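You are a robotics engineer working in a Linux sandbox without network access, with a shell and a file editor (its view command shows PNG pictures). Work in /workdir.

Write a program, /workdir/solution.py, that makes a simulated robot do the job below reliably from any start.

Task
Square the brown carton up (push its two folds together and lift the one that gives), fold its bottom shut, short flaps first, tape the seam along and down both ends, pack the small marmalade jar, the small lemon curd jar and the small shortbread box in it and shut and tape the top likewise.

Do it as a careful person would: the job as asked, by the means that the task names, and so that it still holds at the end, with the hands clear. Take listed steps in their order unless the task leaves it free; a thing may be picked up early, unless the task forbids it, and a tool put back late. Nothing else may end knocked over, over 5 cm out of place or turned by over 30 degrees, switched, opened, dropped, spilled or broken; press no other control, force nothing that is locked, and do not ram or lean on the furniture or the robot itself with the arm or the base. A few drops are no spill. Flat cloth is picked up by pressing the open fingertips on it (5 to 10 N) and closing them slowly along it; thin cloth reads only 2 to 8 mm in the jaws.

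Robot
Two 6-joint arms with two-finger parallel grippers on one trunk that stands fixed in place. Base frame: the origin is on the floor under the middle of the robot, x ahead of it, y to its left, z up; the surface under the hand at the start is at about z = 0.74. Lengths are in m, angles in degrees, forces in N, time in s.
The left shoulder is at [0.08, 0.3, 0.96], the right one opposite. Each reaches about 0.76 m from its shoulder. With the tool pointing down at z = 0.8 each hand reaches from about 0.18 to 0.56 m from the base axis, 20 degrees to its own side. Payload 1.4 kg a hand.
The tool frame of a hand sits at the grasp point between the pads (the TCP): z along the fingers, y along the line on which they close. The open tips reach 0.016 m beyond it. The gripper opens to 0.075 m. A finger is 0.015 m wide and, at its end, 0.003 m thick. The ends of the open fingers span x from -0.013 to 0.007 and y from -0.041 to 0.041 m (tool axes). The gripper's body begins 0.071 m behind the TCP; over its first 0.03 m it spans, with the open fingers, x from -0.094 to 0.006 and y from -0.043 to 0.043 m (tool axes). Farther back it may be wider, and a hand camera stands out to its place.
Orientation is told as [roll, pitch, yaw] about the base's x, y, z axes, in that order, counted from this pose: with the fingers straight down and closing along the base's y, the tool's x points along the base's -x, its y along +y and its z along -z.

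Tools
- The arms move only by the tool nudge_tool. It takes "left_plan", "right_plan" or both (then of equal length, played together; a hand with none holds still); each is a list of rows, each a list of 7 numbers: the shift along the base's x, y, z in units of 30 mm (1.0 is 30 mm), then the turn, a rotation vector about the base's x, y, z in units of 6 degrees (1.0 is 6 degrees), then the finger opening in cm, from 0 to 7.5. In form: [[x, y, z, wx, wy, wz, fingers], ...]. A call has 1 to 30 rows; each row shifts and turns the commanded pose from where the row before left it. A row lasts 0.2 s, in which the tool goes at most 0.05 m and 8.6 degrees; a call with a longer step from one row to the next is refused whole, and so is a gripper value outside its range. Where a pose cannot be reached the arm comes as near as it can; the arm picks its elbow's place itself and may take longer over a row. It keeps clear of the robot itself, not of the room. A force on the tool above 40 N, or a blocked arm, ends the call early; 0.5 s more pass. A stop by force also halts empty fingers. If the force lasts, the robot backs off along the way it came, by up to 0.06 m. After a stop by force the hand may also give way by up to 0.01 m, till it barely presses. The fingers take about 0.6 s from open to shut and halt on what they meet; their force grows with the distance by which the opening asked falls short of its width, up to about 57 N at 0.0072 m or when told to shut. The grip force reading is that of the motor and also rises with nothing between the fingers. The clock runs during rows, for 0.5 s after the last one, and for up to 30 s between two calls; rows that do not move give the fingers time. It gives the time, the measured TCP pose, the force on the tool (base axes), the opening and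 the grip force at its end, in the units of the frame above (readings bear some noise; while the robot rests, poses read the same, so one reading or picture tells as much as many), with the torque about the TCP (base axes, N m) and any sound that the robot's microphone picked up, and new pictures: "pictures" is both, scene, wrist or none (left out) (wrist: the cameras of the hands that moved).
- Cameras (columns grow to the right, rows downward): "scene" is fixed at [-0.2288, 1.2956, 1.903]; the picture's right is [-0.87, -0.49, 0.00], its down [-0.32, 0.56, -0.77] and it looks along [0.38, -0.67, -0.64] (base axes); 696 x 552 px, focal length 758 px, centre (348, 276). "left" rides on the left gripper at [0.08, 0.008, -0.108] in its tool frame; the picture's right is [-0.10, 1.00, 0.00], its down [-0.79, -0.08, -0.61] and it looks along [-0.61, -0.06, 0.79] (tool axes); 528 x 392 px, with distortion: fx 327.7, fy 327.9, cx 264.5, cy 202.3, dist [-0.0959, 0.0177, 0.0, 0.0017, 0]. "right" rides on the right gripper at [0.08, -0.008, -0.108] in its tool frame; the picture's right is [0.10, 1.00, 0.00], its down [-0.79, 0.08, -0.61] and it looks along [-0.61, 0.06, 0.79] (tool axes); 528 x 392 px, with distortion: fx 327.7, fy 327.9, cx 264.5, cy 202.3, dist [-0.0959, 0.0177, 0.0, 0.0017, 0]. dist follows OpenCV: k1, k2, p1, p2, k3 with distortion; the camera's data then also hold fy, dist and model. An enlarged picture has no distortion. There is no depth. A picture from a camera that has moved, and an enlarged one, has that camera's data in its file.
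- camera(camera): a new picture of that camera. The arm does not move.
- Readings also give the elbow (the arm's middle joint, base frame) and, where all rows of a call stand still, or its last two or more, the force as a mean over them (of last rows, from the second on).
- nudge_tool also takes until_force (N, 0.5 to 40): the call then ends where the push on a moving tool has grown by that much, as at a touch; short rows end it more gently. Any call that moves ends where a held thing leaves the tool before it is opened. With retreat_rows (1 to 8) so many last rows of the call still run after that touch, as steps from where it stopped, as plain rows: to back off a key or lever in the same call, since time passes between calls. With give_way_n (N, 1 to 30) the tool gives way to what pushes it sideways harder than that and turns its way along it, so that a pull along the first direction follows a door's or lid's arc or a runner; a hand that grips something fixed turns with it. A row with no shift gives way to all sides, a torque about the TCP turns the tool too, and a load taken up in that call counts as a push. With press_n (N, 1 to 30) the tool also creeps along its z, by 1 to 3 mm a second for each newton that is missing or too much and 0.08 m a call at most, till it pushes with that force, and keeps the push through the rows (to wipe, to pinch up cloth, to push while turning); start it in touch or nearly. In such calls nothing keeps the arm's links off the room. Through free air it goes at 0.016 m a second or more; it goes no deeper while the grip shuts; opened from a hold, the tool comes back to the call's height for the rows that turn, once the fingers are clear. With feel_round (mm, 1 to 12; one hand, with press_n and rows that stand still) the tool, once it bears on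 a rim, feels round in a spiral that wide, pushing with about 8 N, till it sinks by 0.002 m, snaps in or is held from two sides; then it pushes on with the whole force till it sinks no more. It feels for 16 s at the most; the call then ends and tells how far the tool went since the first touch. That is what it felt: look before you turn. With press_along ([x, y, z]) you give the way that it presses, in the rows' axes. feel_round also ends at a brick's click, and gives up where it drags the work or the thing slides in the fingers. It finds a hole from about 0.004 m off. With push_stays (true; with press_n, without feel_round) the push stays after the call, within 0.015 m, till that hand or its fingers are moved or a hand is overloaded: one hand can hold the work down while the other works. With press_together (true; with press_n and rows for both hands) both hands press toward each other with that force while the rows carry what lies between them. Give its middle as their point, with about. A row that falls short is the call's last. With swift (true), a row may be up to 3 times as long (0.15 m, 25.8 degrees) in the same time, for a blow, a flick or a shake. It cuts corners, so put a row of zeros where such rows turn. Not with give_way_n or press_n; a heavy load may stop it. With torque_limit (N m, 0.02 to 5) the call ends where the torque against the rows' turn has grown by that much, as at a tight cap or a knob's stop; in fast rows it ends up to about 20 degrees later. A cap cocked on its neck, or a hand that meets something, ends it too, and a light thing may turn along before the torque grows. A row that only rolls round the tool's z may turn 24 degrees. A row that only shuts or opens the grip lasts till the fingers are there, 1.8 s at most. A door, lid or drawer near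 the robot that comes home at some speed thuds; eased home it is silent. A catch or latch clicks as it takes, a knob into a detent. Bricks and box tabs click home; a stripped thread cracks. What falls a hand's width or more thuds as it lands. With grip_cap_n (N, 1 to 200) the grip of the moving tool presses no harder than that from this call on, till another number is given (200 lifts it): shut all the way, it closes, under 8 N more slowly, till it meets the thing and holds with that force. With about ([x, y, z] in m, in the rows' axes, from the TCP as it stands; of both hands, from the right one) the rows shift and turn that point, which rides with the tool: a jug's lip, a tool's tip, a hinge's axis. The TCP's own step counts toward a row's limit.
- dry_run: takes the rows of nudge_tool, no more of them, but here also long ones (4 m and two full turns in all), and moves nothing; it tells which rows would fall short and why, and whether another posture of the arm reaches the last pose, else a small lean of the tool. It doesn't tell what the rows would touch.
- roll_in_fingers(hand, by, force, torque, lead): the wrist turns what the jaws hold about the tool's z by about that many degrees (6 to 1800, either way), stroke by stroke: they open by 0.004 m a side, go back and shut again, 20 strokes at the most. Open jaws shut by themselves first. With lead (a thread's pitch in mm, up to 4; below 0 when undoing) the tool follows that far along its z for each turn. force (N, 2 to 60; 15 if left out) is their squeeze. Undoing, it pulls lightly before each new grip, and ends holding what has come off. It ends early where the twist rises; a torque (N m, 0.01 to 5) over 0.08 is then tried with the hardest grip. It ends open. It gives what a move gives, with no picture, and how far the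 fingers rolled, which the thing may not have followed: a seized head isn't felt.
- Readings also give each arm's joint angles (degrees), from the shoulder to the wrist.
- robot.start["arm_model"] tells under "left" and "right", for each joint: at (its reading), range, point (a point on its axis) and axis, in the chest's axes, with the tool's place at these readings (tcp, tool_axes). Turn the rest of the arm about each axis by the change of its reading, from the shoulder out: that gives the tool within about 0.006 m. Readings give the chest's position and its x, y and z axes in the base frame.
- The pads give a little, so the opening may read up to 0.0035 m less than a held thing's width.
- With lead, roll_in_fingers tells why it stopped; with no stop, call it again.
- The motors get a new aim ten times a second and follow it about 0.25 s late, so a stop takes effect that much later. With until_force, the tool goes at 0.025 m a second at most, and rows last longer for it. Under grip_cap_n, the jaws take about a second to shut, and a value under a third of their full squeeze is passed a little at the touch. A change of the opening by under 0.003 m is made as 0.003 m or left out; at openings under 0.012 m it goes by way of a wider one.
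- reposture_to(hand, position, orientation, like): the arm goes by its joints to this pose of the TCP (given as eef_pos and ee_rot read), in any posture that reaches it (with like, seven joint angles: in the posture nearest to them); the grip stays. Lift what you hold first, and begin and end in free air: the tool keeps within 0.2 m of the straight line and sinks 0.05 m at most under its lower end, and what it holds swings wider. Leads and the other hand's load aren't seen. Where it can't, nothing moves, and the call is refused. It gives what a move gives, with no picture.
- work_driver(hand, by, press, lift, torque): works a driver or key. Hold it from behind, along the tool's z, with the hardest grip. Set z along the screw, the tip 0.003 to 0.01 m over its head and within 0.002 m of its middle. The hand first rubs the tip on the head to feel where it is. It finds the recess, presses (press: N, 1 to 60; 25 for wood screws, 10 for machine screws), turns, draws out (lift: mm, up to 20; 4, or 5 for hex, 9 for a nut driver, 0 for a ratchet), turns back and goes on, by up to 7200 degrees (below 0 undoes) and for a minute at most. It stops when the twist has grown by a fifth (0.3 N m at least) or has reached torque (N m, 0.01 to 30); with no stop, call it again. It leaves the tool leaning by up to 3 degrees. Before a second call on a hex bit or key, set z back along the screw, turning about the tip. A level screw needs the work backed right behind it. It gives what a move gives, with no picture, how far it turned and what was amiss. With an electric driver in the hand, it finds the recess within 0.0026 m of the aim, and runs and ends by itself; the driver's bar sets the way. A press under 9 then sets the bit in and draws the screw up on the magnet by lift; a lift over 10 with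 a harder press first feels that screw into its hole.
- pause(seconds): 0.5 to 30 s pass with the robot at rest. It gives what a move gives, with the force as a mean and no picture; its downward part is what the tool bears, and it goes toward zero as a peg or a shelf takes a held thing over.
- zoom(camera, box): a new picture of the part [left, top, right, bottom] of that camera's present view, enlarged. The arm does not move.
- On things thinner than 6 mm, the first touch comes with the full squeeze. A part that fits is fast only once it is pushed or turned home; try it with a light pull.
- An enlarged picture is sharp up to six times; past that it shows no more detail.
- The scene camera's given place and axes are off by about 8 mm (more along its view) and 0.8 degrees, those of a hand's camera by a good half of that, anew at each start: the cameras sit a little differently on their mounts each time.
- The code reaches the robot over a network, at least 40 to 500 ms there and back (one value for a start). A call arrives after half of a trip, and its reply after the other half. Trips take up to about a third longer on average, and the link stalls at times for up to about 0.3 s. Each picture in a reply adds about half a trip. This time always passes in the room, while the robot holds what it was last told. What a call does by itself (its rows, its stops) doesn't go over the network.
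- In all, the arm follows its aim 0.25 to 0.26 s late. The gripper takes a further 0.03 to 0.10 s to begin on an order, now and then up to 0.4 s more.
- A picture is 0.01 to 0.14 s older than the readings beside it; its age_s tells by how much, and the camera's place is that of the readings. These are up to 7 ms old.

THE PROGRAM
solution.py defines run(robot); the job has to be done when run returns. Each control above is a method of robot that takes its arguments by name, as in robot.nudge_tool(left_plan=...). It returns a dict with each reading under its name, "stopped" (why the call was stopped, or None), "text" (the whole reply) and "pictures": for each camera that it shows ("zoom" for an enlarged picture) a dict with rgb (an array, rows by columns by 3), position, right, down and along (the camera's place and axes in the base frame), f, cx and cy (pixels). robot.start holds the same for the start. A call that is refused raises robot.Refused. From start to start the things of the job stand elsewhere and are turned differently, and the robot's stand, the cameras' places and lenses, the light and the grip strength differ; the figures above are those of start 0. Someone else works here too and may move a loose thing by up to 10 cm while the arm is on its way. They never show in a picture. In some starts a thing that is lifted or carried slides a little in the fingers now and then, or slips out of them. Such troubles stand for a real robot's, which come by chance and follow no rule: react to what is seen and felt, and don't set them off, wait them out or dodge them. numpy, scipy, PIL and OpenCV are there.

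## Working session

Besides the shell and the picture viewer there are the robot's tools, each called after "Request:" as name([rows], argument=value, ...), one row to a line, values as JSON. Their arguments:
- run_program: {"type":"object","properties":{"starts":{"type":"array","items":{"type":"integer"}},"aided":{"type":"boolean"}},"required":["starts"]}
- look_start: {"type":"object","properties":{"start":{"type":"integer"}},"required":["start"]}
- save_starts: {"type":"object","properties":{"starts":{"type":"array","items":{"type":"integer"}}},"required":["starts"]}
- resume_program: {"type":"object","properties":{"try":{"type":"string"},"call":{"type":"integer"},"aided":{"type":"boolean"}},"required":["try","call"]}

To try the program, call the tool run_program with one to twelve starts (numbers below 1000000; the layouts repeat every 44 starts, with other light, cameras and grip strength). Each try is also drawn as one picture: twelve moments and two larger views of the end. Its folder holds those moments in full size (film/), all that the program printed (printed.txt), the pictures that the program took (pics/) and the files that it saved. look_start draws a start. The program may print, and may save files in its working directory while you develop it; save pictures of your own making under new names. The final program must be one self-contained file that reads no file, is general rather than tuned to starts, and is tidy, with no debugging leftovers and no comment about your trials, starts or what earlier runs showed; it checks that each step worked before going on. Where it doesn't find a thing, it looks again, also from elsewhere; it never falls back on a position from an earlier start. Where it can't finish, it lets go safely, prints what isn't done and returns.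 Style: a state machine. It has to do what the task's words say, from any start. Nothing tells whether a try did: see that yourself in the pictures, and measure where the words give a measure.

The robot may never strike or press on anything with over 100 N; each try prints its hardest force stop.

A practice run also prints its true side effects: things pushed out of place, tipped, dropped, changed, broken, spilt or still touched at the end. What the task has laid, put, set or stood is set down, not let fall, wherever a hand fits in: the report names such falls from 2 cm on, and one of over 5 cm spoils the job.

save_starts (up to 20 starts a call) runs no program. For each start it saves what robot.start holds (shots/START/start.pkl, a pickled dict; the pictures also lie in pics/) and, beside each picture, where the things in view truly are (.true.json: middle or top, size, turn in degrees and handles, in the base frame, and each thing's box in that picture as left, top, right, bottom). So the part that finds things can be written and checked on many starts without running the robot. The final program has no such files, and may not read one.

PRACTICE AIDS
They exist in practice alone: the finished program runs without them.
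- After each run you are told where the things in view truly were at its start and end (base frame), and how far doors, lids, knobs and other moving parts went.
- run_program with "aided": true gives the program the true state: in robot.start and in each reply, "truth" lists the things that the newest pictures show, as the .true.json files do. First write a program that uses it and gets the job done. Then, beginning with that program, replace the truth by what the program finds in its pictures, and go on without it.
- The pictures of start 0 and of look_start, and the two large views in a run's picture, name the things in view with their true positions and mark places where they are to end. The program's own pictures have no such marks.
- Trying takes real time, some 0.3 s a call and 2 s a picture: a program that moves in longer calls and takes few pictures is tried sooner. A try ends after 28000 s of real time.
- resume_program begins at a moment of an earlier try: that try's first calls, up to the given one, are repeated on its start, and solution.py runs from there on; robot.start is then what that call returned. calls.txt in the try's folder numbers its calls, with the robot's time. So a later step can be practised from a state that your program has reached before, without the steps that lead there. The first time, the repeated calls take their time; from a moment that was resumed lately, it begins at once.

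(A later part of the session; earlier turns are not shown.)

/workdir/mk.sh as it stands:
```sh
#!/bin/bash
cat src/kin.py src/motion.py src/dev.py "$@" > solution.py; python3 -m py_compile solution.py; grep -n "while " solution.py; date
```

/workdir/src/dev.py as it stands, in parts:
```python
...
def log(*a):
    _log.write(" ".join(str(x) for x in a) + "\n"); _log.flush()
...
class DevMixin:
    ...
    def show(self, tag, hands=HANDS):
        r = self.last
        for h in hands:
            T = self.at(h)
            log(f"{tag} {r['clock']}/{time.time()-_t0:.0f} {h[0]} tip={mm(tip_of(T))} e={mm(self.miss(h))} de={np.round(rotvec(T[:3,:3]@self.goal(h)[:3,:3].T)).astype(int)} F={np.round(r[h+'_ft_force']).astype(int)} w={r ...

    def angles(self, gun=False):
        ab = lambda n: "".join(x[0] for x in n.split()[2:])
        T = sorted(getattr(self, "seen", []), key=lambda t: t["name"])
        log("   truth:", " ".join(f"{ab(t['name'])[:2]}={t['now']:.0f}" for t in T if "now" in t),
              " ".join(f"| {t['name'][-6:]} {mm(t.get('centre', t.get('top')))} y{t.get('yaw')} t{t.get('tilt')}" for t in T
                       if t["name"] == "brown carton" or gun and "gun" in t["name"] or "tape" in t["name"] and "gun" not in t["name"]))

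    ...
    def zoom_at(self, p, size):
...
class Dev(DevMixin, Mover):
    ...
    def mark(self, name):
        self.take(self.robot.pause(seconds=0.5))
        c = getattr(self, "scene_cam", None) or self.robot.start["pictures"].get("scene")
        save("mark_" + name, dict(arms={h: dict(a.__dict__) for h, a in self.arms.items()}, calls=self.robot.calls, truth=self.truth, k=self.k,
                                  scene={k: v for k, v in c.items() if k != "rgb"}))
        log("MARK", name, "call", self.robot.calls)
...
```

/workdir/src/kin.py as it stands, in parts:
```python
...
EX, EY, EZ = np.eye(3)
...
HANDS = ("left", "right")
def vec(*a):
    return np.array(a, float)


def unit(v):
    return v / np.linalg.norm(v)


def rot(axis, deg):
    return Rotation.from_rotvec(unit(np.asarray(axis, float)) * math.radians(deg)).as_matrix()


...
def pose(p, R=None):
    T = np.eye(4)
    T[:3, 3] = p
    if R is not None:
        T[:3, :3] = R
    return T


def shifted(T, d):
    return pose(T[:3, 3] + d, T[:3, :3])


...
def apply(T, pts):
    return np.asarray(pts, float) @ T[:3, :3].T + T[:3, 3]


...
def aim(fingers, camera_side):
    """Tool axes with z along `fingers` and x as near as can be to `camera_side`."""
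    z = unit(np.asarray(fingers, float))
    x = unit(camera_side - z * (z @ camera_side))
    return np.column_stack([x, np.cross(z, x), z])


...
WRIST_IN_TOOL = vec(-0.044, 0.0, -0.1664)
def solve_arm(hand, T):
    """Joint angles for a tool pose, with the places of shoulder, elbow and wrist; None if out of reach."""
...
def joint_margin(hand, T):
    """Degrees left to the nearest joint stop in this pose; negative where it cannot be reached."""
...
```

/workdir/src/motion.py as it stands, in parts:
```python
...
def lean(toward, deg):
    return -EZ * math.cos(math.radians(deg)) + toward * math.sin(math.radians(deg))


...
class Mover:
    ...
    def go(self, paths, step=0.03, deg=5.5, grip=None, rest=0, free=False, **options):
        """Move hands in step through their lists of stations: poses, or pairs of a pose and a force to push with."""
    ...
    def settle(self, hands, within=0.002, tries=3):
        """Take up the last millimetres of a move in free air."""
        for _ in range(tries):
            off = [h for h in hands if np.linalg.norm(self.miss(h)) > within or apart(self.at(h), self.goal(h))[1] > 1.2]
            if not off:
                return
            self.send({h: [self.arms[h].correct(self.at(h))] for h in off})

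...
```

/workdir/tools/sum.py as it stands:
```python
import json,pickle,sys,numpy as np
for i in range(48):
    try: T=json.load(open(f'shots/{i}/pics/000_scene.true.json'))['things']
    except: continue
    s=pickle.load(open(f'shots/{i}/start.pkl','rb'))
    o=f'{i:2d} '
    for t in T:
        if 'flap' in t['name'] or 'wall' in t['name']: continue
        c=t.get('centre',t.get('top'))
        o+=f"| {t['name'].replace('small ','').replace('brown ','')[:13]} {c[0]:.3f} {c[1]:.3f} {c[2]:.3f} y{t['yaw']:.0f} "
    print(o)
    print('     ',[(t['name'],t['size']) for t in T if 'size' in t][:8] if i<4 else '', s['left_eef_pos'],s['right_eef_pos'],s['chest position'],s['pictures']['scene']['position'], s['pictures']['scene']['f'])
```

View /workdir/view/a.png

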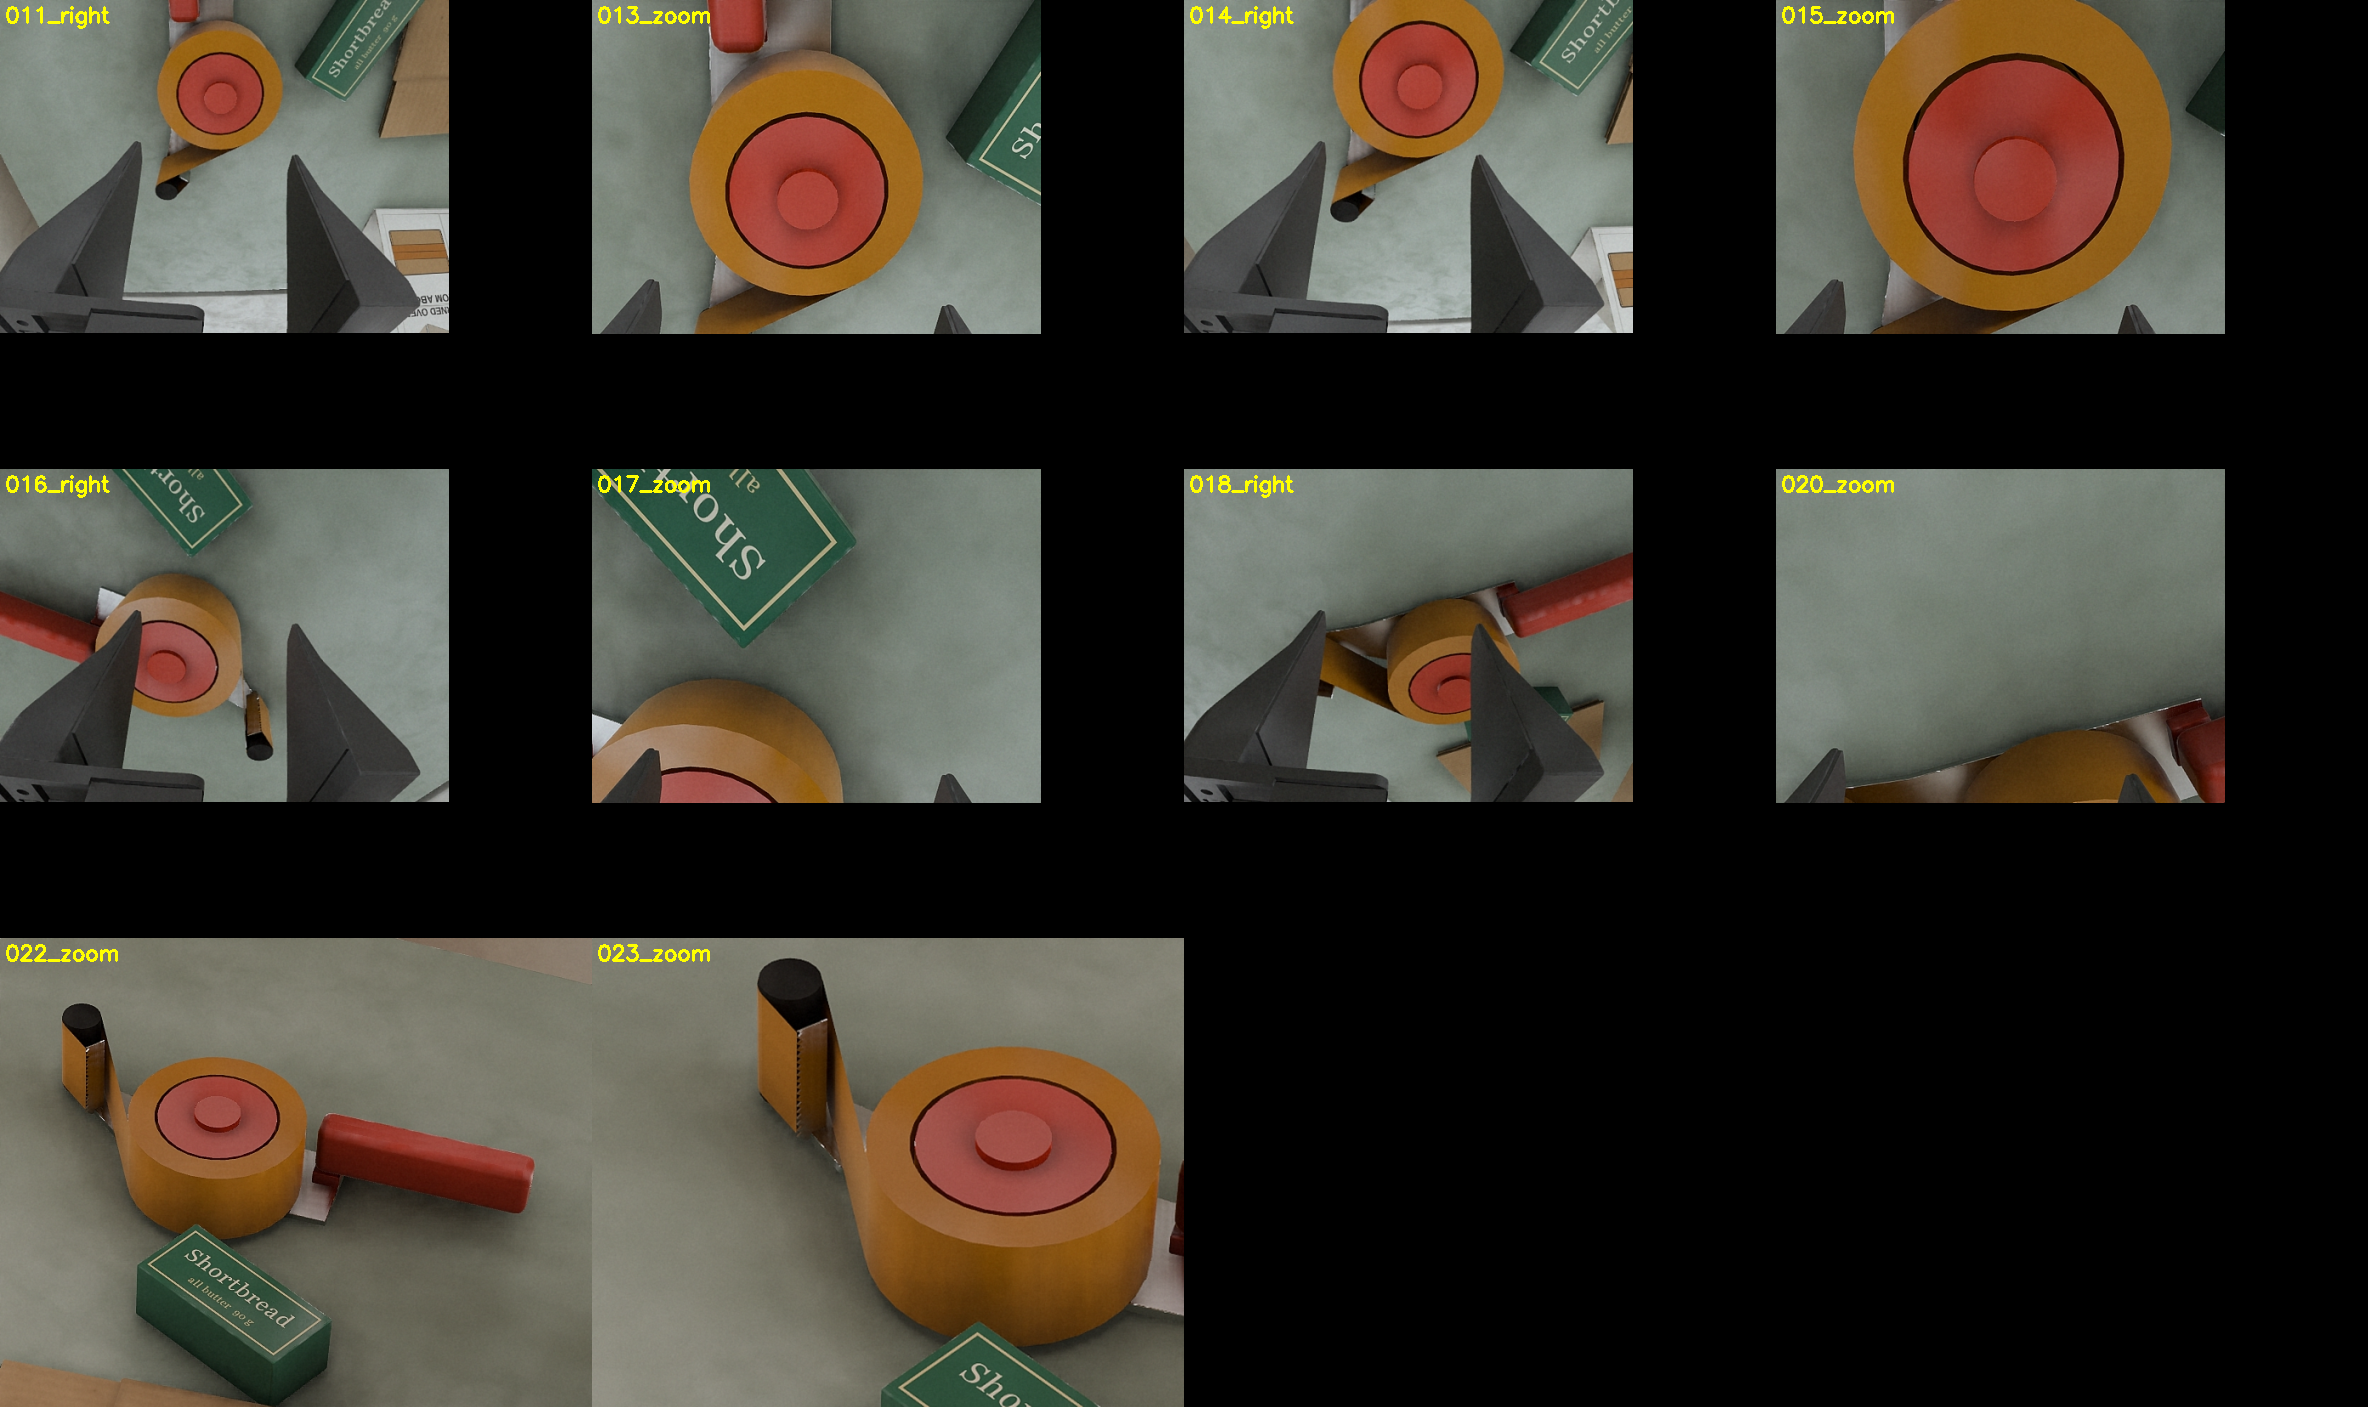

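View /workdir/view/m.png

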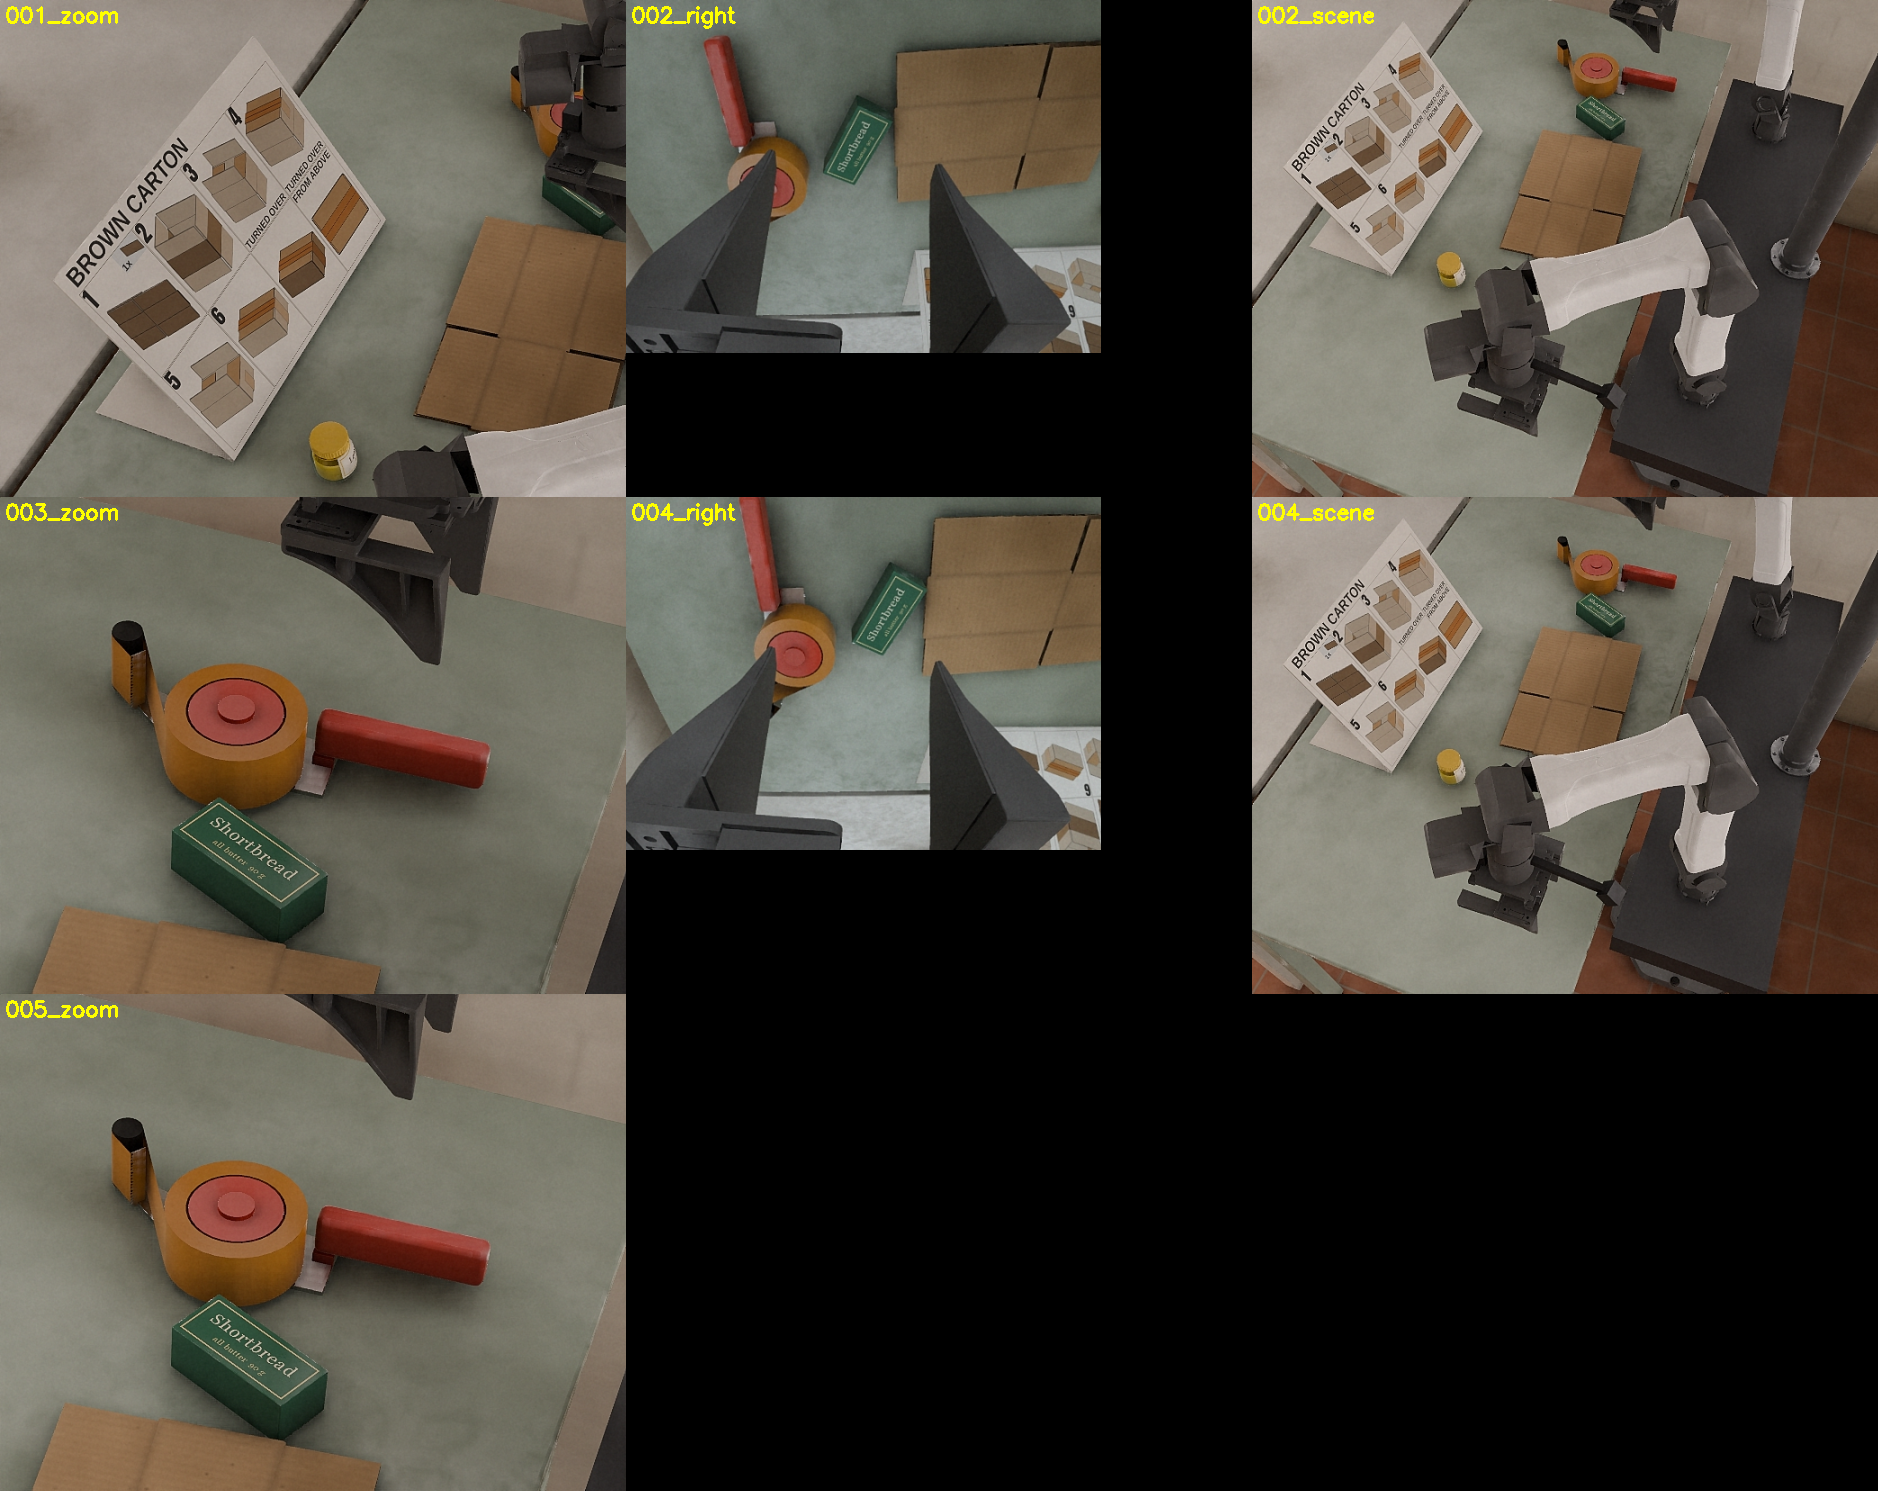

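```bash
cd /workdir; cat > tools/search1.py <<'EOF'
import sys; sys.path.insert(0,'/workdir/src')
from kin import *
import itertools
ROLLER=vec(.1415,-.0505,0)
def gun_pose(c,t,p):
    p=math.radians(p); x=-EZ*math.cos(p)-t*math.sin(p); z=np.cross(EZ,t)
    R=np.column_stack([x,np.cross(z,x),z]); return pose(c-R@ROLLER,R)
def grasp(sig,rev,gx=-0.05):
    s=math.radians(sig)
    return pose(vec(gx,-.016,0),aim(vec(math.sin(s),0,-math.cos(s)),EX if rev else -EX))
def path(top):
    return [(-.116,top-.05,0),(-.116,top,8),(-.104,top+.012,35),(0,top+.012,45),(.104,top+.012,50),(.116,top-.07,50),(.116,top-.07,20)]
if __name__=="__main__":
  for hand in HANDS:
   for rev in (0,1):
    res=[]
    for sig in range(-40,71,15):
        G=grasp(sig,rev)
        for az in range(0,360,15):
            t=rot(EZ,az)@EX
            rel=[gun_pose(t*s+EZ*z,t,p)@G for top in (.909,.847) for s,z,p in path(top)]
            for cx in (.30,.36,.42):
                for cy in np.arange(-.3,.31,.1):
                    m=99;wx=9
                    for T in rel:
                        T=shifted(T,vec(cx,cy,0)); m=min(m,joint_margin(hand,T))
                        if m<0: break
                        wx=min(wx,apply(T,WRIST_IN_TOOL)[0])
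                    if m>=0: res.append((round(m),sig,az,cx,round(cy,2),round(wx,2)))
    res.sort(reverse=True); print(hand,'rev' if rev else 'nat',len(res)); print([r for r in res if r[-1]>0.1][:25])
EOF
time python3 tools/search1.py | sed 's/np.float64//g'
```

```text
left nat 1
[]
left rev 251
[(43, 5, 30, 0.36, (-0.2), (0.15)), (42, 20, 60, 0.42, (-0.1), (0.22)), (39, 20, 45, 0.36, (-0.1), (0.15)), (38, 20, 60, 0.42, (0.0), (0.22)), (38, 20, 60, 0.36, (-0.1), (0.16)), (38, 20, 45, 0.42, (-0.1), (0.21)), (38, 5, 30, 0.36, (-0.1), (0.15)), (38, 5, 15, 0.3, (-0.2), (0.11)), (37, 5, 45, 0.42, (-0.2), (0.2)), (37, 5, 30, 0.42, (-0.1), (0.21)), (34, 35, 90, 0.42, (0.1), (0.31)), (33, 35, 75, 0.36, (0.0), (0.21)), (33, 35, 45, 0.3, (-0.1), (0.12)), (33, 20, 60, 0.36, (0.0), (0.16)), (33, 5, 45, 0.42, (0.0), (0.2)), (33, 5, 45, 0.42, (-0.1), (0.2)), (32, 35, 45, 0.36, (-0.1), (0.18)), (32, 20, 75, 0.42, (0.1), (0.24)), (32, 20, 75, 0.42, (0.0), (0.24)), (31, 35, 60, 0.42, (0.0), (0.25)), (30, 35, 75, 0.42, (0.0), (0.27)), (30, 35, 60, 0.36, (0.0), (0.19)), (29, 35, 120, 0.42, (0.3), (0.15)), (29, 35, 105, 0.42, (0.2), (0.22)), (29, 35, 60, 0.3, (0.0), (0.13))]
right nat 0
[]
right rev 253
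[(34, 5, 120, 0.42, (0.0), (0.14)), (29, 35, 120, 0.42, (-0.3), (0.15)), (26, 20, 120, 0.42, (-0.1), (0.14)), (26, 20, 120, 0.42, (-0.2), (0.14)), (25, 35, 120, 0.42, (-0.2), (0.15)), (24, 35, 105, 0.42, (-0.3), (0.22)), (24, 20, 120, 0.42, (0.0), (0.14)), (24, 20, 105, 0.42, (-0.3), (0.2)), (23, 50, 135, 0.42, (-0.1), (0.11)), (23, 35, 120, 0.42, (-0.1), (0.15)), (23, 5, 120, 0.42, (0.1), (0.14)), (23, 5, 120, 0.42, (-0.1), (0.14)), (23, 5, 105, 0.42, (0.0), (0.19)), (22, 20, 105, 0.42, (-0.2), (0.2)), (22, -10, 150, 0.42, (0.3), (0.12)), (21, 35, 105, 0.42, (-0.2), (0.22)), (21, 35, 90, 0.42, (-0.3), (0.31)), (21, 20, 90, 0.42, (-0.3), (0.28)), (21, 5, 105, 0.42, (-0.1), (0.19)), (21, 5, 105, 0.42, (-0.2), (0.19)), (20, 50, 120, 0.42, (-0.3), (0.18)), (20, 35, 105, 0.36, (-0.3), (0.16)), (20, -10, 135, 0.42, (0.2), (0.12)), (19, 50, 135, 0.42, (-0.2), (0.11)), (19, 20, 105, 0.42, (-0.1), (0.2))]
real	0m2.026s
user	0m2.098s
sys	0m0.052s
```

```bash
cd /workdir; cat > tools/search2.py <<'EOF'
import sys; sys.path.insert(0,'/workdir/tools')
from search1 import *
for sig in (0,20,35,50):
  G=grasp(sig,1)
  for az in (75,90,105,120):
    t=rot(EZ,az)@EX
    rel=[gun_pose(t*s+EZ*z,t,p)@G for top in (.909,.847) for s,z,p in path(top)]
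    print('sig',sig,'az',az,end=' | ')
    for cx in (.30,.35,.40):
        for cy in (-.25,-.15,-.05,.05):
            m=min(joint_margin('right',shifted(T,vec(cx,cy,0))) for T in rel)
            print(f'{max(m,-9):3.0f}',end='')
        print(' |',end='')
    print()
G=grasp(30,1);t=rot(EZ,105)@EX
for s,z,p in path(.909):
    T=shifted(gun_pose(t*s+EZ*z,t,p)@G,vec(.36,-.1,0)); q,pts=solve_arm('right',T); print(np.round(q),np.round(T[:3,3],2),np.round(pts[1:],2).tolist())
EOF
python3 tools/search2.py; python3 tools/sum.py | head -50
```

```text
sig 0 az 75 |  -6 -8 -2 -9 | -3 -3  3 -9 |  1  1 -9 -9 |
sig 0 az 90 |  -1 -2 -1 -9 |  3 -2  3 -9 | 10  5 10 -9 |
sig 0 az 105 |  -1 -1 -1 10 |  0  5  6 17 |  2 14 15 20 |
sig 0 az 120 |  -9  4  5 14 | -9  4 15 22 | -9  5 19 26 |
sig 20 az 75 |  -9 -9 -9 -9 |  5 -9 -9 -9 | 12 -9 -9 -9 |
sig 20 az 90 |  11 -9 -9 -9 | 12  5 -9 -9 | 16 13 -9 -9 |
sig 20 az 105 |  11 11 -9 -9 | 15 14  3 -9 | 22 18 15 -9 |
sig 20 az 120 |  12 13 14 -9 | 14 18 18 -3 | 17 25 23  7 |
sig 35 az 75 |  -9 -9 -9 -9 | -9 -9 -9 -9 | -9 -9 -9 -9 |
sig 35 az 90 |  -9 -9 -9 -9 | -9 -9 -9 -9 |  4 -9 -9 -9 |
sig 35 az 105 |  -5 -9 -9 -9 | 16 -9 -9 -9 | 21  6 -9 -9 |
sig 35 az 120 |   4  1 -9 -9 | 21 20 -9 -9 | 25 23 11 -9 |
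sig 50 az 75 |  -9 -9 -9 -9 | -9 -9 -9 -9 | -9 -9 -9 -9 |
sig 50 az 90 |  -9 -9 -9 -9 | -9 -9 -9 -9 | -9 -9 -9 -9 |
sig 50 az 105 |  -9 -9 -9 -9 | -9 -9 -9 -9 | -6 -9 -9 -9 |
sig 50 az 120 |  -9 -9 -9 -9 |  1 -9 -9 -9 | 16 -3 -9 -9 |
[  6. -26. 127.  19.  82.  -5.] [ 0.4  -0.25  1.05] [[-0.03, -0.31, 1.2], [0.22, -0.28, 1.21], [0.28, -0.28, 1.17]]
[ 17. -25. 114.  30.  96.  -6.] [ 0.39 -0.22  1.1 ] [[-0.03, -0.33, 1.2], [0.21, -0.25, 1.26], [0.27, -0.23, 1.22]]
[ 52. -12. 110.  30. 138.  -9.] [ 0.37 -0.12  1.1 ] [[0.04, -0.33, 1.22], [0.19, -0.13, 1.24], [0.23, -0.09, 1.2]]
[ 70.  16.  84.  49. 156.   8.] [0.33 0.01 1.08] [[0.09, -0.21, 1.21], [0.18, 0.02, 1.23], [0.19, 0.06, 1.17]]
 0 | carton 0.387 0.174 0.742 y-84 | marmalade jar 0.463 0.469 0.771 y-96 | carton inside 0.348 0.170 0.813 y-84 | lemon curd ja 0.307 0.441 0.771 y56 | shortbread bo 0.254 -0.120 0.760 y3 | red tape gun 0.459 -0.304 0.769 y12 
      [('brown carton', [0.2, 0.091, 0.004]), ('small marmalade jar', [0.052, 0.052, 0.062]), ('brown carton inside', [0.188, 0.128]), ('small lemon curd jar', [0.052, 0.052, 0.062]), ('small shortbread box', [0.11, 0.05, 0.04]), ('red tape gun', [0.307, 0.125, 0.058])] [0.2609, 0.3021, 0.959] [0.2697, 0.0141, 0.962] [-0.0001, 0.0001, 0.9601] [-0.2288  1.2956  1.903 ] 758.3
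 1 | carton 0.401 -0.012 0.742 y-84 | marmalade jar 0.409 0.287 0.771 y-55 | carton inside 0.362 -0.016 0.813 y-84 | lemon curd ja 0.566 0.194 0.771 y-45 | shortbread bo 0.426 -0.307 0.760 y155 | red tape gun 0.443 -0.441 0.769 y3 
      [('brown carton', [0.2, 0.091, 0.004]), ('small marmalade jar', [0.052, 0.052, 0.062]), ('brown carton inside', [0.188, 0.128]), ('small lemon curd jar', [0.052, 0.052, 0.062]), ('small shortbread box', [0.11, 0.05, 0.04]), ('red tape gun', [0.307, 0.125, 0.058])] [0.2586, 0.4697, 1.0204] [0.3068, -0.1294, 0.9591] [0.0001, -0.0002, 0.9599] [0.1221 0.7763 1.8922] 758.3
 2 | carton 0.297 0.119 0.742 y-80 | marmalade jar 0.463 0.412 0.771 y-5 | carton inside 0.258 0.112 0.813 y-80 | lemon curd ja 0.306 0.409 0.771 y-149 | shortbread bo 0.487 -0.150 0.760 y170 | red tape gun 0.407 -0.318 0.769 y9 | carton leafle 0.682 0.189 0.873 y-95 
      [('brown carton', [0.2, 0.091, 0.004]), ('small marmalade jar', [0.052, 0.052, 0.062]), ('brown carton inside', [0.188, 0.128]), ('small lemon curd jar', [0.052, 0.052, 0.062]), ('small shortbread box', [0.11, 0.05, 0.04]), ('red tape gun', [0.307, 0.125, 0.058]), ('carton leaflet', [0.42, 0.193, 0.265])] [0.287, 0.2741, 0.9588] [0.2708, -0.0125, 0.9612] [-0.0002, -0.0, 0.9599] [0.0732 0.839  1.3271] 643.4
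 3 | carton 0.426 0.203 0.742 y-119 | marmalade jar 0.474 0.395 0.771 y69 | carton inside 0.391 0.222 0.813 y-119 | lemon curd ja 0.268 0.471 0.771 y-119 | shortbread bo 0.291 -0.136 0.760 y32 
      [('brown carton', [0.2, 0.091, 0.004]), ('small marmalade jar', [0.052, 0.052, 0.062]), ('brown carton inside', [0.188, 0.128]), ('small lemon curd jar', [0.052, 0.052, 0.062]), ('small shortbread box', [0.11, 0.05, 0.04])] [0.3058, 0.4257, 0.9588] [0.2695, 0.0107, 0.9606] [-0.0001, 0.0, 0.9601] [-0.4447  0.8866  2.1752] 758.3
 4 | marmalade jar 0.590 0.251 0.771 y116 | carton inside 0.397 0.168 0.813 y-120 | lemon curd ja 0.446 0.413 0.771 y69 | shortbread bo 0.340 -0.199 0.760 y159 | red tape gun 0.425 -0.360 0.769 y10 
       [0.2817, 0.2755, 1.0022] [0.2719, -0.0172, 0.9851] [-0.0, 0.0002, 0.9601] [0.2632 0.1427 1.7539] 686.5
 5 | carton 0.409 0.027 0.742 y-108 | marmalade jar 0.412 0.291 0.771 y4 | carton inside 0.371 0.039 0.813 y-108 | lemon curd ja 0.606 0.209 0.771 y-21 | shortbread bo 0.539 -0.320 0.760 y8 
       [0.2438, 0.4818, 1.0296] [0.3205, -0.0927, 0.9601] [0.0, 0.0001, 0.9601] [0.3458 0.7123 1.5685] 756.7
 6 | carton 0.400 0.184 0.742 y-76 | marmalade jar 0.262 0.316 0.771 y-128 | carton inside 0.362 0.174 0.813 y-76 | lemon curd ja 0.536 0.283 0.771 y-78 | shortbread bo 0.450 -0.167 0.760 y-5 | red tape gun 0.368 -0.348 0.769 y-14 
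       [0.301, 0.2613, 0.9977] [0.2717, -0.0282, 0.96] [-0.0001, -0.0, 0.9601] [0.068  0.8899 1.6445] 758.3
 7 | carton 0.492 0.096 0.742 y-99 | marmalade jar 0.422 0.268 0.771 y118 | carton inside 0.453 0.103 0.813 y-99 | lemon curd ja 0.428 0.371 0.771 y71 | shortbread bo 0.447 -0.220 0.760 y152 
       [0.3407, 0.2997, 0.9831] [0.269, -0.0231, 0.9609] [0.0001, 0.0, 0.96] [0.3167 1.0706 1.6738] 758.3
 8 | carton 0.379 0.066 0.742 y-78 | marmalade jar 0.578 0.084 0.771 y-59 | carton inside 0.341 0.058 0.813 y-78 | lemon curd ja 0.444 0.236 0.771 y-20 | shortbread bo 0.443 -0.227 0.760 y-9 | red tape gun 0.444 -0.361 0.769 y6 | carton leafle 0.757 0.042 0.873 y-88 
       [0.3514, 0.1789, 0.9588] [0.2579, -0.08, 1.011] [-0.0, -0.0001, 0.96] [-0.0916  1.1548  1.8481] 758.3
 9 | carton 0.443 0.049 0.742 y-73 | marmalade jar 0.467 0.238 0.771 y-171 | carton inside 0.405 0.038 0.813 y-73 | lemon curd ja 0.672 0.221 0.771 y75 | shortbread bo 0.444 -0.255 0.760 y-123 | red tape gun 0.496 -0.435 0.769 y9 
       [0.3429, 0.1969, 0.9601] [0.3126, -0.1235, 0.9817] [0.0001, -0.0001, 0.9601] [0.4714 0.6216 1.4627] 677.5
10 | carton 0.440 0.080 0.742 y-89 | marmalade jar 0.542 0.333 0.771 y-133 | carton inside 0.400 0.079 0.813 y-89 | lemon curd ja 0.637 -0.038 0.771 y111 | shortbread bo 0.524 -0.236 0.760 y161 | red tape gun 0.561 -0.406 0.769 y3 
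       [0.3034, 0.1469, 0.9584] [0.2752, -0.4378, 0.9557] [-0.0, 0.0002, 0.96] [0.0922 0.6602 1.3477] 740.6
11 | carton 0.394 0.125 0.742 y-54 | marmalade jar 0.345 0.339 0.771 y153 | carton inside 0.362 0.102 0.813 y-54 | lemon curd ja 0.450 0.312 0.771 y-79 | shortbread bo 0.413 -0.202 0.760 y2 | red tape gun 0.398 -0.358 0.769 y6 
       [0.3096, 0.2473, 0.9594] [0.2698, -0.0124, 0.9616] [0.0, -0.0, 0.9598] [-0.0798  1.2052  1.8814] 758.3
12 | carton 0.393 0.183 0.742 y-102 | marmalade jar 0.415 0.424 0.771 y104 | carton inside 0.354 0.191 0.813 y-102 | lemon curd ja 0.696 0.320 0.771 y-48 | shortbread bo 0.445 -0.199 0.760 y0 
       [0.2884, 0.3462, 0.9977] [0.2687, 0.0109, 0.962] [-0.0, -0.0001, 0.9601] [ 0.342  -0.5906  1.3891] 581.6
13 | carton 0.380 0.044 0.742 y-83 | marmalade jar 0.598 0.292 0.771 y4 | carton inside 0.341 0.040 0.813 y-83 | lemon curd ja 0.467 0.208 0.771 y117 | shortbread bo 0.625 -0.110 0.760 y-59 
       [0.2829, 0.5691, 0.9612] [0.2685, -0.0417, 0.9607] [-0.0002, 0.0, 0.96] [ 0.1752 -0.4777  1.4635] 581.4
14 | carton 0.282 0.063 0.742 y-118 | marmalade jar 0.257 0.288 0.771 y12 | carton inside 0.247 0.082 0.813 y-118 | lemon curd ja 0.375 0.282 0.771 y-25 | shortbread bo 0.470 -0.231 0.760 y-174 | carton leafle 0.610 0.063 0.873 y-107 | red tape gun 0.426 -0.386 0.769 y9 
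       [0.3004, 0.2584, 1.0288] [0.2727, -0.0255, 0.9596] [0.0001, -0.0001, 0.96] [0.032  1.0129 1.5241] 758.3
15 | carton 0.425 0.136 0.742 y-92 | marmalade jar 0.275 0.383 0.771 y147 | carton inside 0.385 0.137 0.813 y-92 | lemon curd ja 0.324 0.295 0.771 y2 | shortbread bo 0.463 -0.169 0.760 y-167 | red tape gun 0.365 -0.359 0.769 y15 | carton leafle 0.686 0.135 0.873 y-95 
       [0.2781, 0.2857, 1.0084] [0.2687, 0.0175, 0.9613] [-0.0001, -0.0001, 0.96] [0.1502 1.0389 1.5665] 758.3
16 | carton 0.411 0.088 0.742 y-77 | marmalade jar 0.510 0.266 0.771 y65 | carton inside 0.372 0.079 0.813 y-77 | lemon curd ja 0.318 0.324 0.771 y-93 | shortbread bo 0.473 -0.183 0.760 y16 | red tape gun 0.402 -0.329 0.769 y6 
       [0.3022, 0.2505, 0.9915] [0.269, -0.0116, 0.9616] [0.0002, 0.0001, 0.9601] [ 0.1568 -0.5653  1.4422] 758.3
17 | carton 0.421 0.073 0.742 y-95 | marmalade jar 0.397 0.376 0.771 y36 | carton inside 0.382 0.076 0.813 y-95 | lemon curd ja 0.524 0.442 0.771 y104 | shortbread bo 0.574 -0.130 0.760 y68 | red tape gun 0.532 -0.289 0.769 y3 
       [0.313, 0.2412, 0.9587] [0.2678, -0.0361, 0.9613] [-0.0, -0.0001, 0.96] [0.0117 1.2561 1.9472] 758.3
18 | carton 0.460 0.029 0.742 y-100 | marmalade jar 0.550 0.348 0.771 y109 | carton inside 0.421 0.036 0.813 y-100 | lemon curd ja 0.578 0.225 0.771 y-159 | shortbread bo 0.412 -0.310 0.760 y3 
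       [0.2406, 0.4854, 0.9553] [0.2694, -0.0601, 0.958] [-0.0001, -0.0, 0.96] [ 0.0639 -0.5663  1.4187] 588.2
19 | carton 0.388 0.148 0.742 y-102 | marmalade jar 0.229 0.238 0.771 y144 | carton inside 0.349 0.156 0.813 y-102 | lemon curd ja 0.420 0.381 0.771 y175 | shortbread bo 0.263 -0.132 0.760 y28 
       [0.2619, 0.3009, 1.0231] [0.268, 0.0373, 0.9623] [0.0002, -0.0, 0.96] [0.1687 0.8164 1.3637] 758.3
20 | carton 0.334 0.076 0.742 y14 | marmalade jar 0.594 0.362 0.771 y-142 | carton inside 0.344 0.037 0.813 y14 | lemon curd ja 0.434 0.258 0.771 y128 | shortbread bo 0.416 -0.138 0.760 y-28 
       [0.2628, 0.5842, 0.9607] [0.2714, -0.044, 0.9605] [-0.0, -0.0002, 0.96] [ 0.2103 -0.559   1.3359] 758.3
21 | carton 0.471 0.171 0.742 y-95 | marmalade jar 0.314 0.392 0.771 y164 | carton inside 0.432 0.174 0.813 y-95 | lemon curd ja 0.425 0.383 0.771 y36 | shortbread bo 0.462 -0.140 0.760 y178 | red tape gun 0.473 -0.269 0.769 y8 
       [0.2743, 0.3299, 1.0093] [0.2705, -0.016, 0.9607] [-0.0001, 0.0003, 0.9601] [0.3147 0.6735 1.5445] 758.3
22 | carton 0.257 -0.041 0.742 y-74 | marmalade jar 0.359 0.289 0.771 y-126 | carton inside 0.219 -0.052 0.813 y-74 | lemon curd ja 0.229 0.152 0.771 y9 | shortbread bo 0.391 -0.356 0.760 y-140 | carton leafle 0.571 -0.010 0.873 y-95 | red tape gun 0.290 -0.527 0.769 y7 
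       [0.2553, 0.0968, 1.0072] [0.3039, -0.1347, 0.9934] [0.0, -0.0, 0.9599] [0.0656 0.6504 1.4058] 758.3
23 | carton 0.383 0.051 0.742 y-101 | marmalade jar 0.387 0.211 0.771 y160 | carton inside 0.344 0.059 0.813 y-101 | lemon curd ja 0.571 0.239 0.771 y-113 | shortbread bo 0.329 -0.359 0.760 y-12 | carton leafle 0.709 -0.195 0.873 y-99 
       [0.3012, 0.145, 0.9582] [0.3212, -0.0781, 0.9595] [0.0001, 0.0001, 0.96] [-0.1206  1.2402  1.7505] 758.3
24 | carton 0.378 0.080 0.742 y-116 | marmalade jar 0.377 0.327 0.771 y139 | carton inside 0.342 0.098 0.813 y-116 | lemon curd ja 0.540 0.264 0.771 y88 | shortbread bo 0.452 -0.197 0.760 y3 
       [0.2855, 0.2708, 0.9577] [0.2636, -0.0592, 0.9595] [0.0001, 0.0, 0.9601] [ 0.2131 -0.5822  1.4066] 624.1Traceback (most recent call last):
  File "/workdir/tools/search2.py", line 17, in <module>
    T=shifted(gun_pose(t*s+EZ*z,t,p)@G,vec(.36,-.1,0)); q,pts=solve_arm('right',T); print(np.round(q),np.round(T[:3,3],2),np.round(pts[1:],2).tolist())
                                                        ^^^^^
TypeError: cannot unpack non-iterable NoneType object
Exception ignored on flushing sys.stdout:
BrokenPipeError: [Errno 32] Broken pipe
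```

```bash
cd /workdir; cat > tools/search3.py <<'EOF'
import sys; sys.path.insert(0,'/workdir/src')
from kin import *
TIP=.016
def tip(p,R): return pose(p-R[:,2]*TIP,R)
for lam in (50,60,70):
  for X,z in ((.3,.815),(.3,.9),(.38,.815),(.38,.9)):
    print(lam,X,z,end=' : ')
    for psi in range(-90,136,15):
        R=rot(EY,-psi)@aim(vec(0,-math.sin(math.radians(lam)),-math.cos(math.radians(lam))),-EX)
        print(f'{max(-9,joint_margin("left",tip(vec(X,.104,z),R))):4.0f}',end='')
    print()
print('              ',''.join(f'{p:4d}' for p in range(-90,136,15)))
for psi in (-60,0,45,90):
    R=rot(EY,-psi)@aim(vec(0,-math.sin(math.radians(60)),-math.cos(math.radians(60))),-EX)
    T=tip(vec(.36,.104,.85),R);q,p=solve_arm('left',T);print(psi,np.round(q),np.round(p,2).tolist(),np.round(apply(T,vec(.085,0,-.125)),3))
EOF
python3 tools/search3.py
```

```text
50 0.3 0.815 :   -9  -9   7  24  34  36  39  29  17   7  -6  -9  -9  -9  -9  -9
50 0.3 0.9 :   -9  -9  -3  11  26  36  39  37  26  15   4  -5  -9  -9  -9  -9
50 0.38 0.815 :   -9  -9  -9   5  25  37  39  41  37  26  16  -9  -9  -9  -9  -9
50 0.38 0.9 :   -9  -9  -9  -6  12  30  39  41  43  31  20  12  -9  -9  -9  -9
60 0.3 0.815 :   -9  -3  14  24  25  27  29  29  19  10  -6  -9  -9  -9  -9  -9
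60 0.3 0.9 :   -9  -9   3  18  25  27  29  31  25  15   6  -2  -9  -9  -9  -9
60 0.38 0.815 :   -9  -9  -7  12  26  27  29  30  32  29  16  -9  -9  -9  -9  -9
60 0.38 0.9 :   -9  -9  -9   1  18  27  29  30  32  33  23  16  -9  -9  -9  -9
70 0.3 0.815 :   -9   5  14  15  16  17  19  20  21  15  -4  -9  -9  -9  -9  -9
70 0.3 0.9 :   -9  -4  11  15  16  17  19  20  21  17  10   4  -9  -9  -9  -9
70 0.38 0.815 :   -9  -9   2  16  16  17  18  19  20  21  17  -6  -9  -9  -9  -9
70 0.38 0.9 :   -9  -9  -6   9  16  17  18  19  20  21  22  18  -7  -9  -9  -9
                -90 -75 -60 -45 -30 -15   0  15  30  45  60  75  90 105 120 135
-60 [ 5. 68. 74. 92. 25.  6.] [[0.08, 0.3, 0.96], [0.32, 0.27, 1.06], [0.52, 0.26, 0.9], [0.46, 0.26, 0.86]] [0.379 0.226 0.959]
0 [  6.  30. 118.  21.  31.  12.] [[0.08, 0.3, 0.96], [0.21, 0.28, 1.19], [0.39, 0.26, 1.01], [0.4, 0.26, 0.94]] [0.275 0.226 0.92 ]
45 [  8.  16. 150. -39.  36.  10.] [[0.08, 0.3, 0.96], [0.15, 0.29, 1.21], [0.27, 0.27, 0.99], [0.33, 0.26, 0.95]] [0.25  0.226 0.84 ]
90 [  10.   49.  163. -123.   40.    0.] [[0.08, 0.3, 0.96], [0.28, 0.26, 1.13], [0.2, 0.28, 0.89], [0.27, 0.26, 0.89]] [0.29  0.226 0.765]
```

```bash
cd /workdir; cat > exp/f1.py <<'EOF'
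def run(robot):
    d=Dev(robot,('020','tube'))
    c=d.truth['carton']; u=rot(EZ,c['yaw'])@EX; w=np.cross(EZ,u); C=vec(c['centre'][0],c['centre'][1],0.814)+u*0.011
    S={'left':-1,'right':1}
    def clamp(h,M,u,psi,half):
        w=np.cross(EZ,u); R=rot(u,psi)@aim(lean(-S[h]*u,60),-w)
        return tip(M+S[h]*u*half,R)
    d.go({h:[shifted(clamp(h,C,u,20,0.16),EZ*0.1),clamp(h,C,u,48,0.13)] for h in HANDS},grip=0,free=True); d.settle(HANDS,0.003,2); d.show('pre')
    d.go({h:[clamp(h,C,u,48,0.104),(clamp(h,C,u,48,0.102),-S[h]*u*6)] for h in HANDS},step=0.01); d.show('clamp'); d.zoom_at(C,0.6); d.angles()
    M=vec(0.38,0.0,0.895); u2=-EY
    path=[(C+EZ*0.04,u,45),(C+EZ*0.08,u,25),((C+EZ*0.08+M)/2,unit(u+u2),0),(M,u2,-25),(M,u2,-42),(M-EZ*0.025,u2,-42)]
    d.go({h:[(clamp(h,m,uu,psi,0.102),-S[h]*uu*6) for m,uu,psi in path] for h in HANDS},step=0.015,deg=4); d.show('turned'); d.zoom_at(M,0.6); d.angles()
    M=vec(0.38,0,0.853)
    d.go({h:[(clamp(h,M,u2,-42,0.102),-S[h]*u2*6),clamp(h,M,u2,-42,0.104),clamp(h,M,u2,-42,0.13),shifted(clamp(h,M,u2,0,0.16),EZ*0.08)] for h in HANDS},step=0.012); d.show('down'); d.zoom_at(M,0.6); d.angles()
    for t in d.seen: log(t)
    d.mark('stand')
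EOF
./mk.sh exp/f1.py
```

```text
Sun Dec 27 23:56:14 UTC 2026
```

Request:
resume_program(try="020_start17", call=29, aided=true)

```text
start 17: the program ran to its end; ended at 63 s after 10 calls; force stops 0; side effects: none; picture: runs/021_start17/film.png
truly, at the start (base frame, m): brown carton middle [0.421, 0.073, 0.742], turned -95.0 degrees; small marmalade jar middle [0.397, 0.376, 0.771], turned 36.0 degrees; brown carton inside top [0.382, 0.076, 0.813], turned -95.0 degrees; small lemon curd jar middle [0.524, 0.442, 0.771], turned 104.0 degrees; small shortbread box middle [0.574, -0.13, 0.76], turned 68.0 degrees; brown carton back bottom flap middle [0.329, -0.06, 0.751], turned to 0.0 degrees (shut 90.0, open 0.0); brown carton left bottom flap middle [0.346, 0.109, 0.748], turned to 0.0 degrees (shut 90.0, open 0.0); brown carton back wall middle [0.41, -0.067, 0.751], turned to 178.0 degrees (shut 90.0, open 0.0); brown carton front bottom flap middle [0.34, 0.079, 0.742], turned to 0.0 degrees (shut 90.0, open 0.0); brown carton left wall middle [0.424, 0.103, 0.748], turned to 2.0 degrees (shut 90.0, open 0.0); brown carton back top flap middle [0.491, -0.073, 0.751], turned to 0.0 degrees (shut 90.0, open 0.0); brown carton left top flap middle [0.501, 0.097, 0.748], turned to 0.0 degrees (shut 90.0, open 0.0); brown carton front top flap middle [0.502, 0.066, 0.742], turned to 0.0 degrees (shut 90.0, open 0.0); red tape gun middle [0.532, -0.289, 0.769], turned 3.0 degrees
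truly, at the end (base frame, m): brown carton middle [0.42, 0.206, 0.742], turned -88.0 degrees; small marmalade jar middle [0.397, 0.376, 0.771], turned 36.0 degrees; brown carton inside top [0.38, 0.205, 0.813], turned -88.0 degrees; small lemon curd jar middle [0.524, 0.442, 0.771], turned 104.0 degrees; small shortbread box middle [0.574, -0.13, 0.76], turned 68.0 degrees; brown carton back wall middle [0.423, 0.113, 0.85], turned to 131.6 degrees (shut 90.0, open 0.0); brown carton back bottom flap middle [0.342, 0.11, 0.85], turned to 0.0 degrees (shut 90.0, open 0.0); brown carton back top flap middle [0.505, 0.117, 0.85], turned to 0.0 degrees (shut 90.0, open 0.0); brown carton left wall middle [0.417, 0.261, 0.797], turned to 48.4 degrees (shut 90.0, open 0.0); brown carton left bottom flap middle [0.34, 0.258, 0.797], turned to 0.0 degrees (shut 90.0, open 0.0); brown carton right wall middle [0.426, 0.058, 0.795], turned to 48.4 degrees (shut 90.0, open 0.0); brown carton right bottom flap middle [0.348, 0.055, 0.795], turned to -0.0 degrees (shut 90.0, open 0.0); brown carton left top flap middle [0.495, 0.264, 0.797], turned to 0.0 degrees (shut 90.0, open 0.0); brown carton front bottom flap middle [0.338, 0.203, 0.742], turned to 0.0 degrees (shut 90.0, open 0.0); brown carton right top flap middle [0.503, 0.062, 0.795], turned to -0.0 degrees (shut 90.0, open 0.0); brown carton front top flap middle [0.501, 0.21, 0.742], turned to 0.1 degrees (shut 90.0, open 0.0)
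truly, parts that move: brown carton back bottom flap turns from 90 (shut) to 0 (open) degrees: 0 at the start, 0 to 0 on the way, 0 at the end; brown carton left bottom flap turns from 90 (shut) to 0 (open) degrees: 0 at the start, 0 to 0 on the way, 0 at the end; brown carton back wall turns from 90 (shut) to 0 (open) degrees: 178 at the start, 45 to 178 on the way, 131.6 at the end; brown carton front bottom flap turns from 90 (shut) to 0 (open) degrees: 0 at the start, 0 to 0 on the way, 0 at the end; brown carton left wall turns from 90 (shut) to 0 (open) degrees: 2 at the start, 2 to 135 on the way, 48.4 at the end; brown carton back top flap turns from 90 (shut) to 0 (open) degrees: 0 at the start, 0 to 0 on the way, 0 at the end; brown carton left top flap turns from 90 (shut) to 0 (open) degrees: 0 at the start, 0 to 0 on the way, 0 at the end; brown carton front top flap turns from 90 (shut) to 0 (open) degrees: 0 at the start, 0 to 0.1 on the way, 0.1 at the end
```

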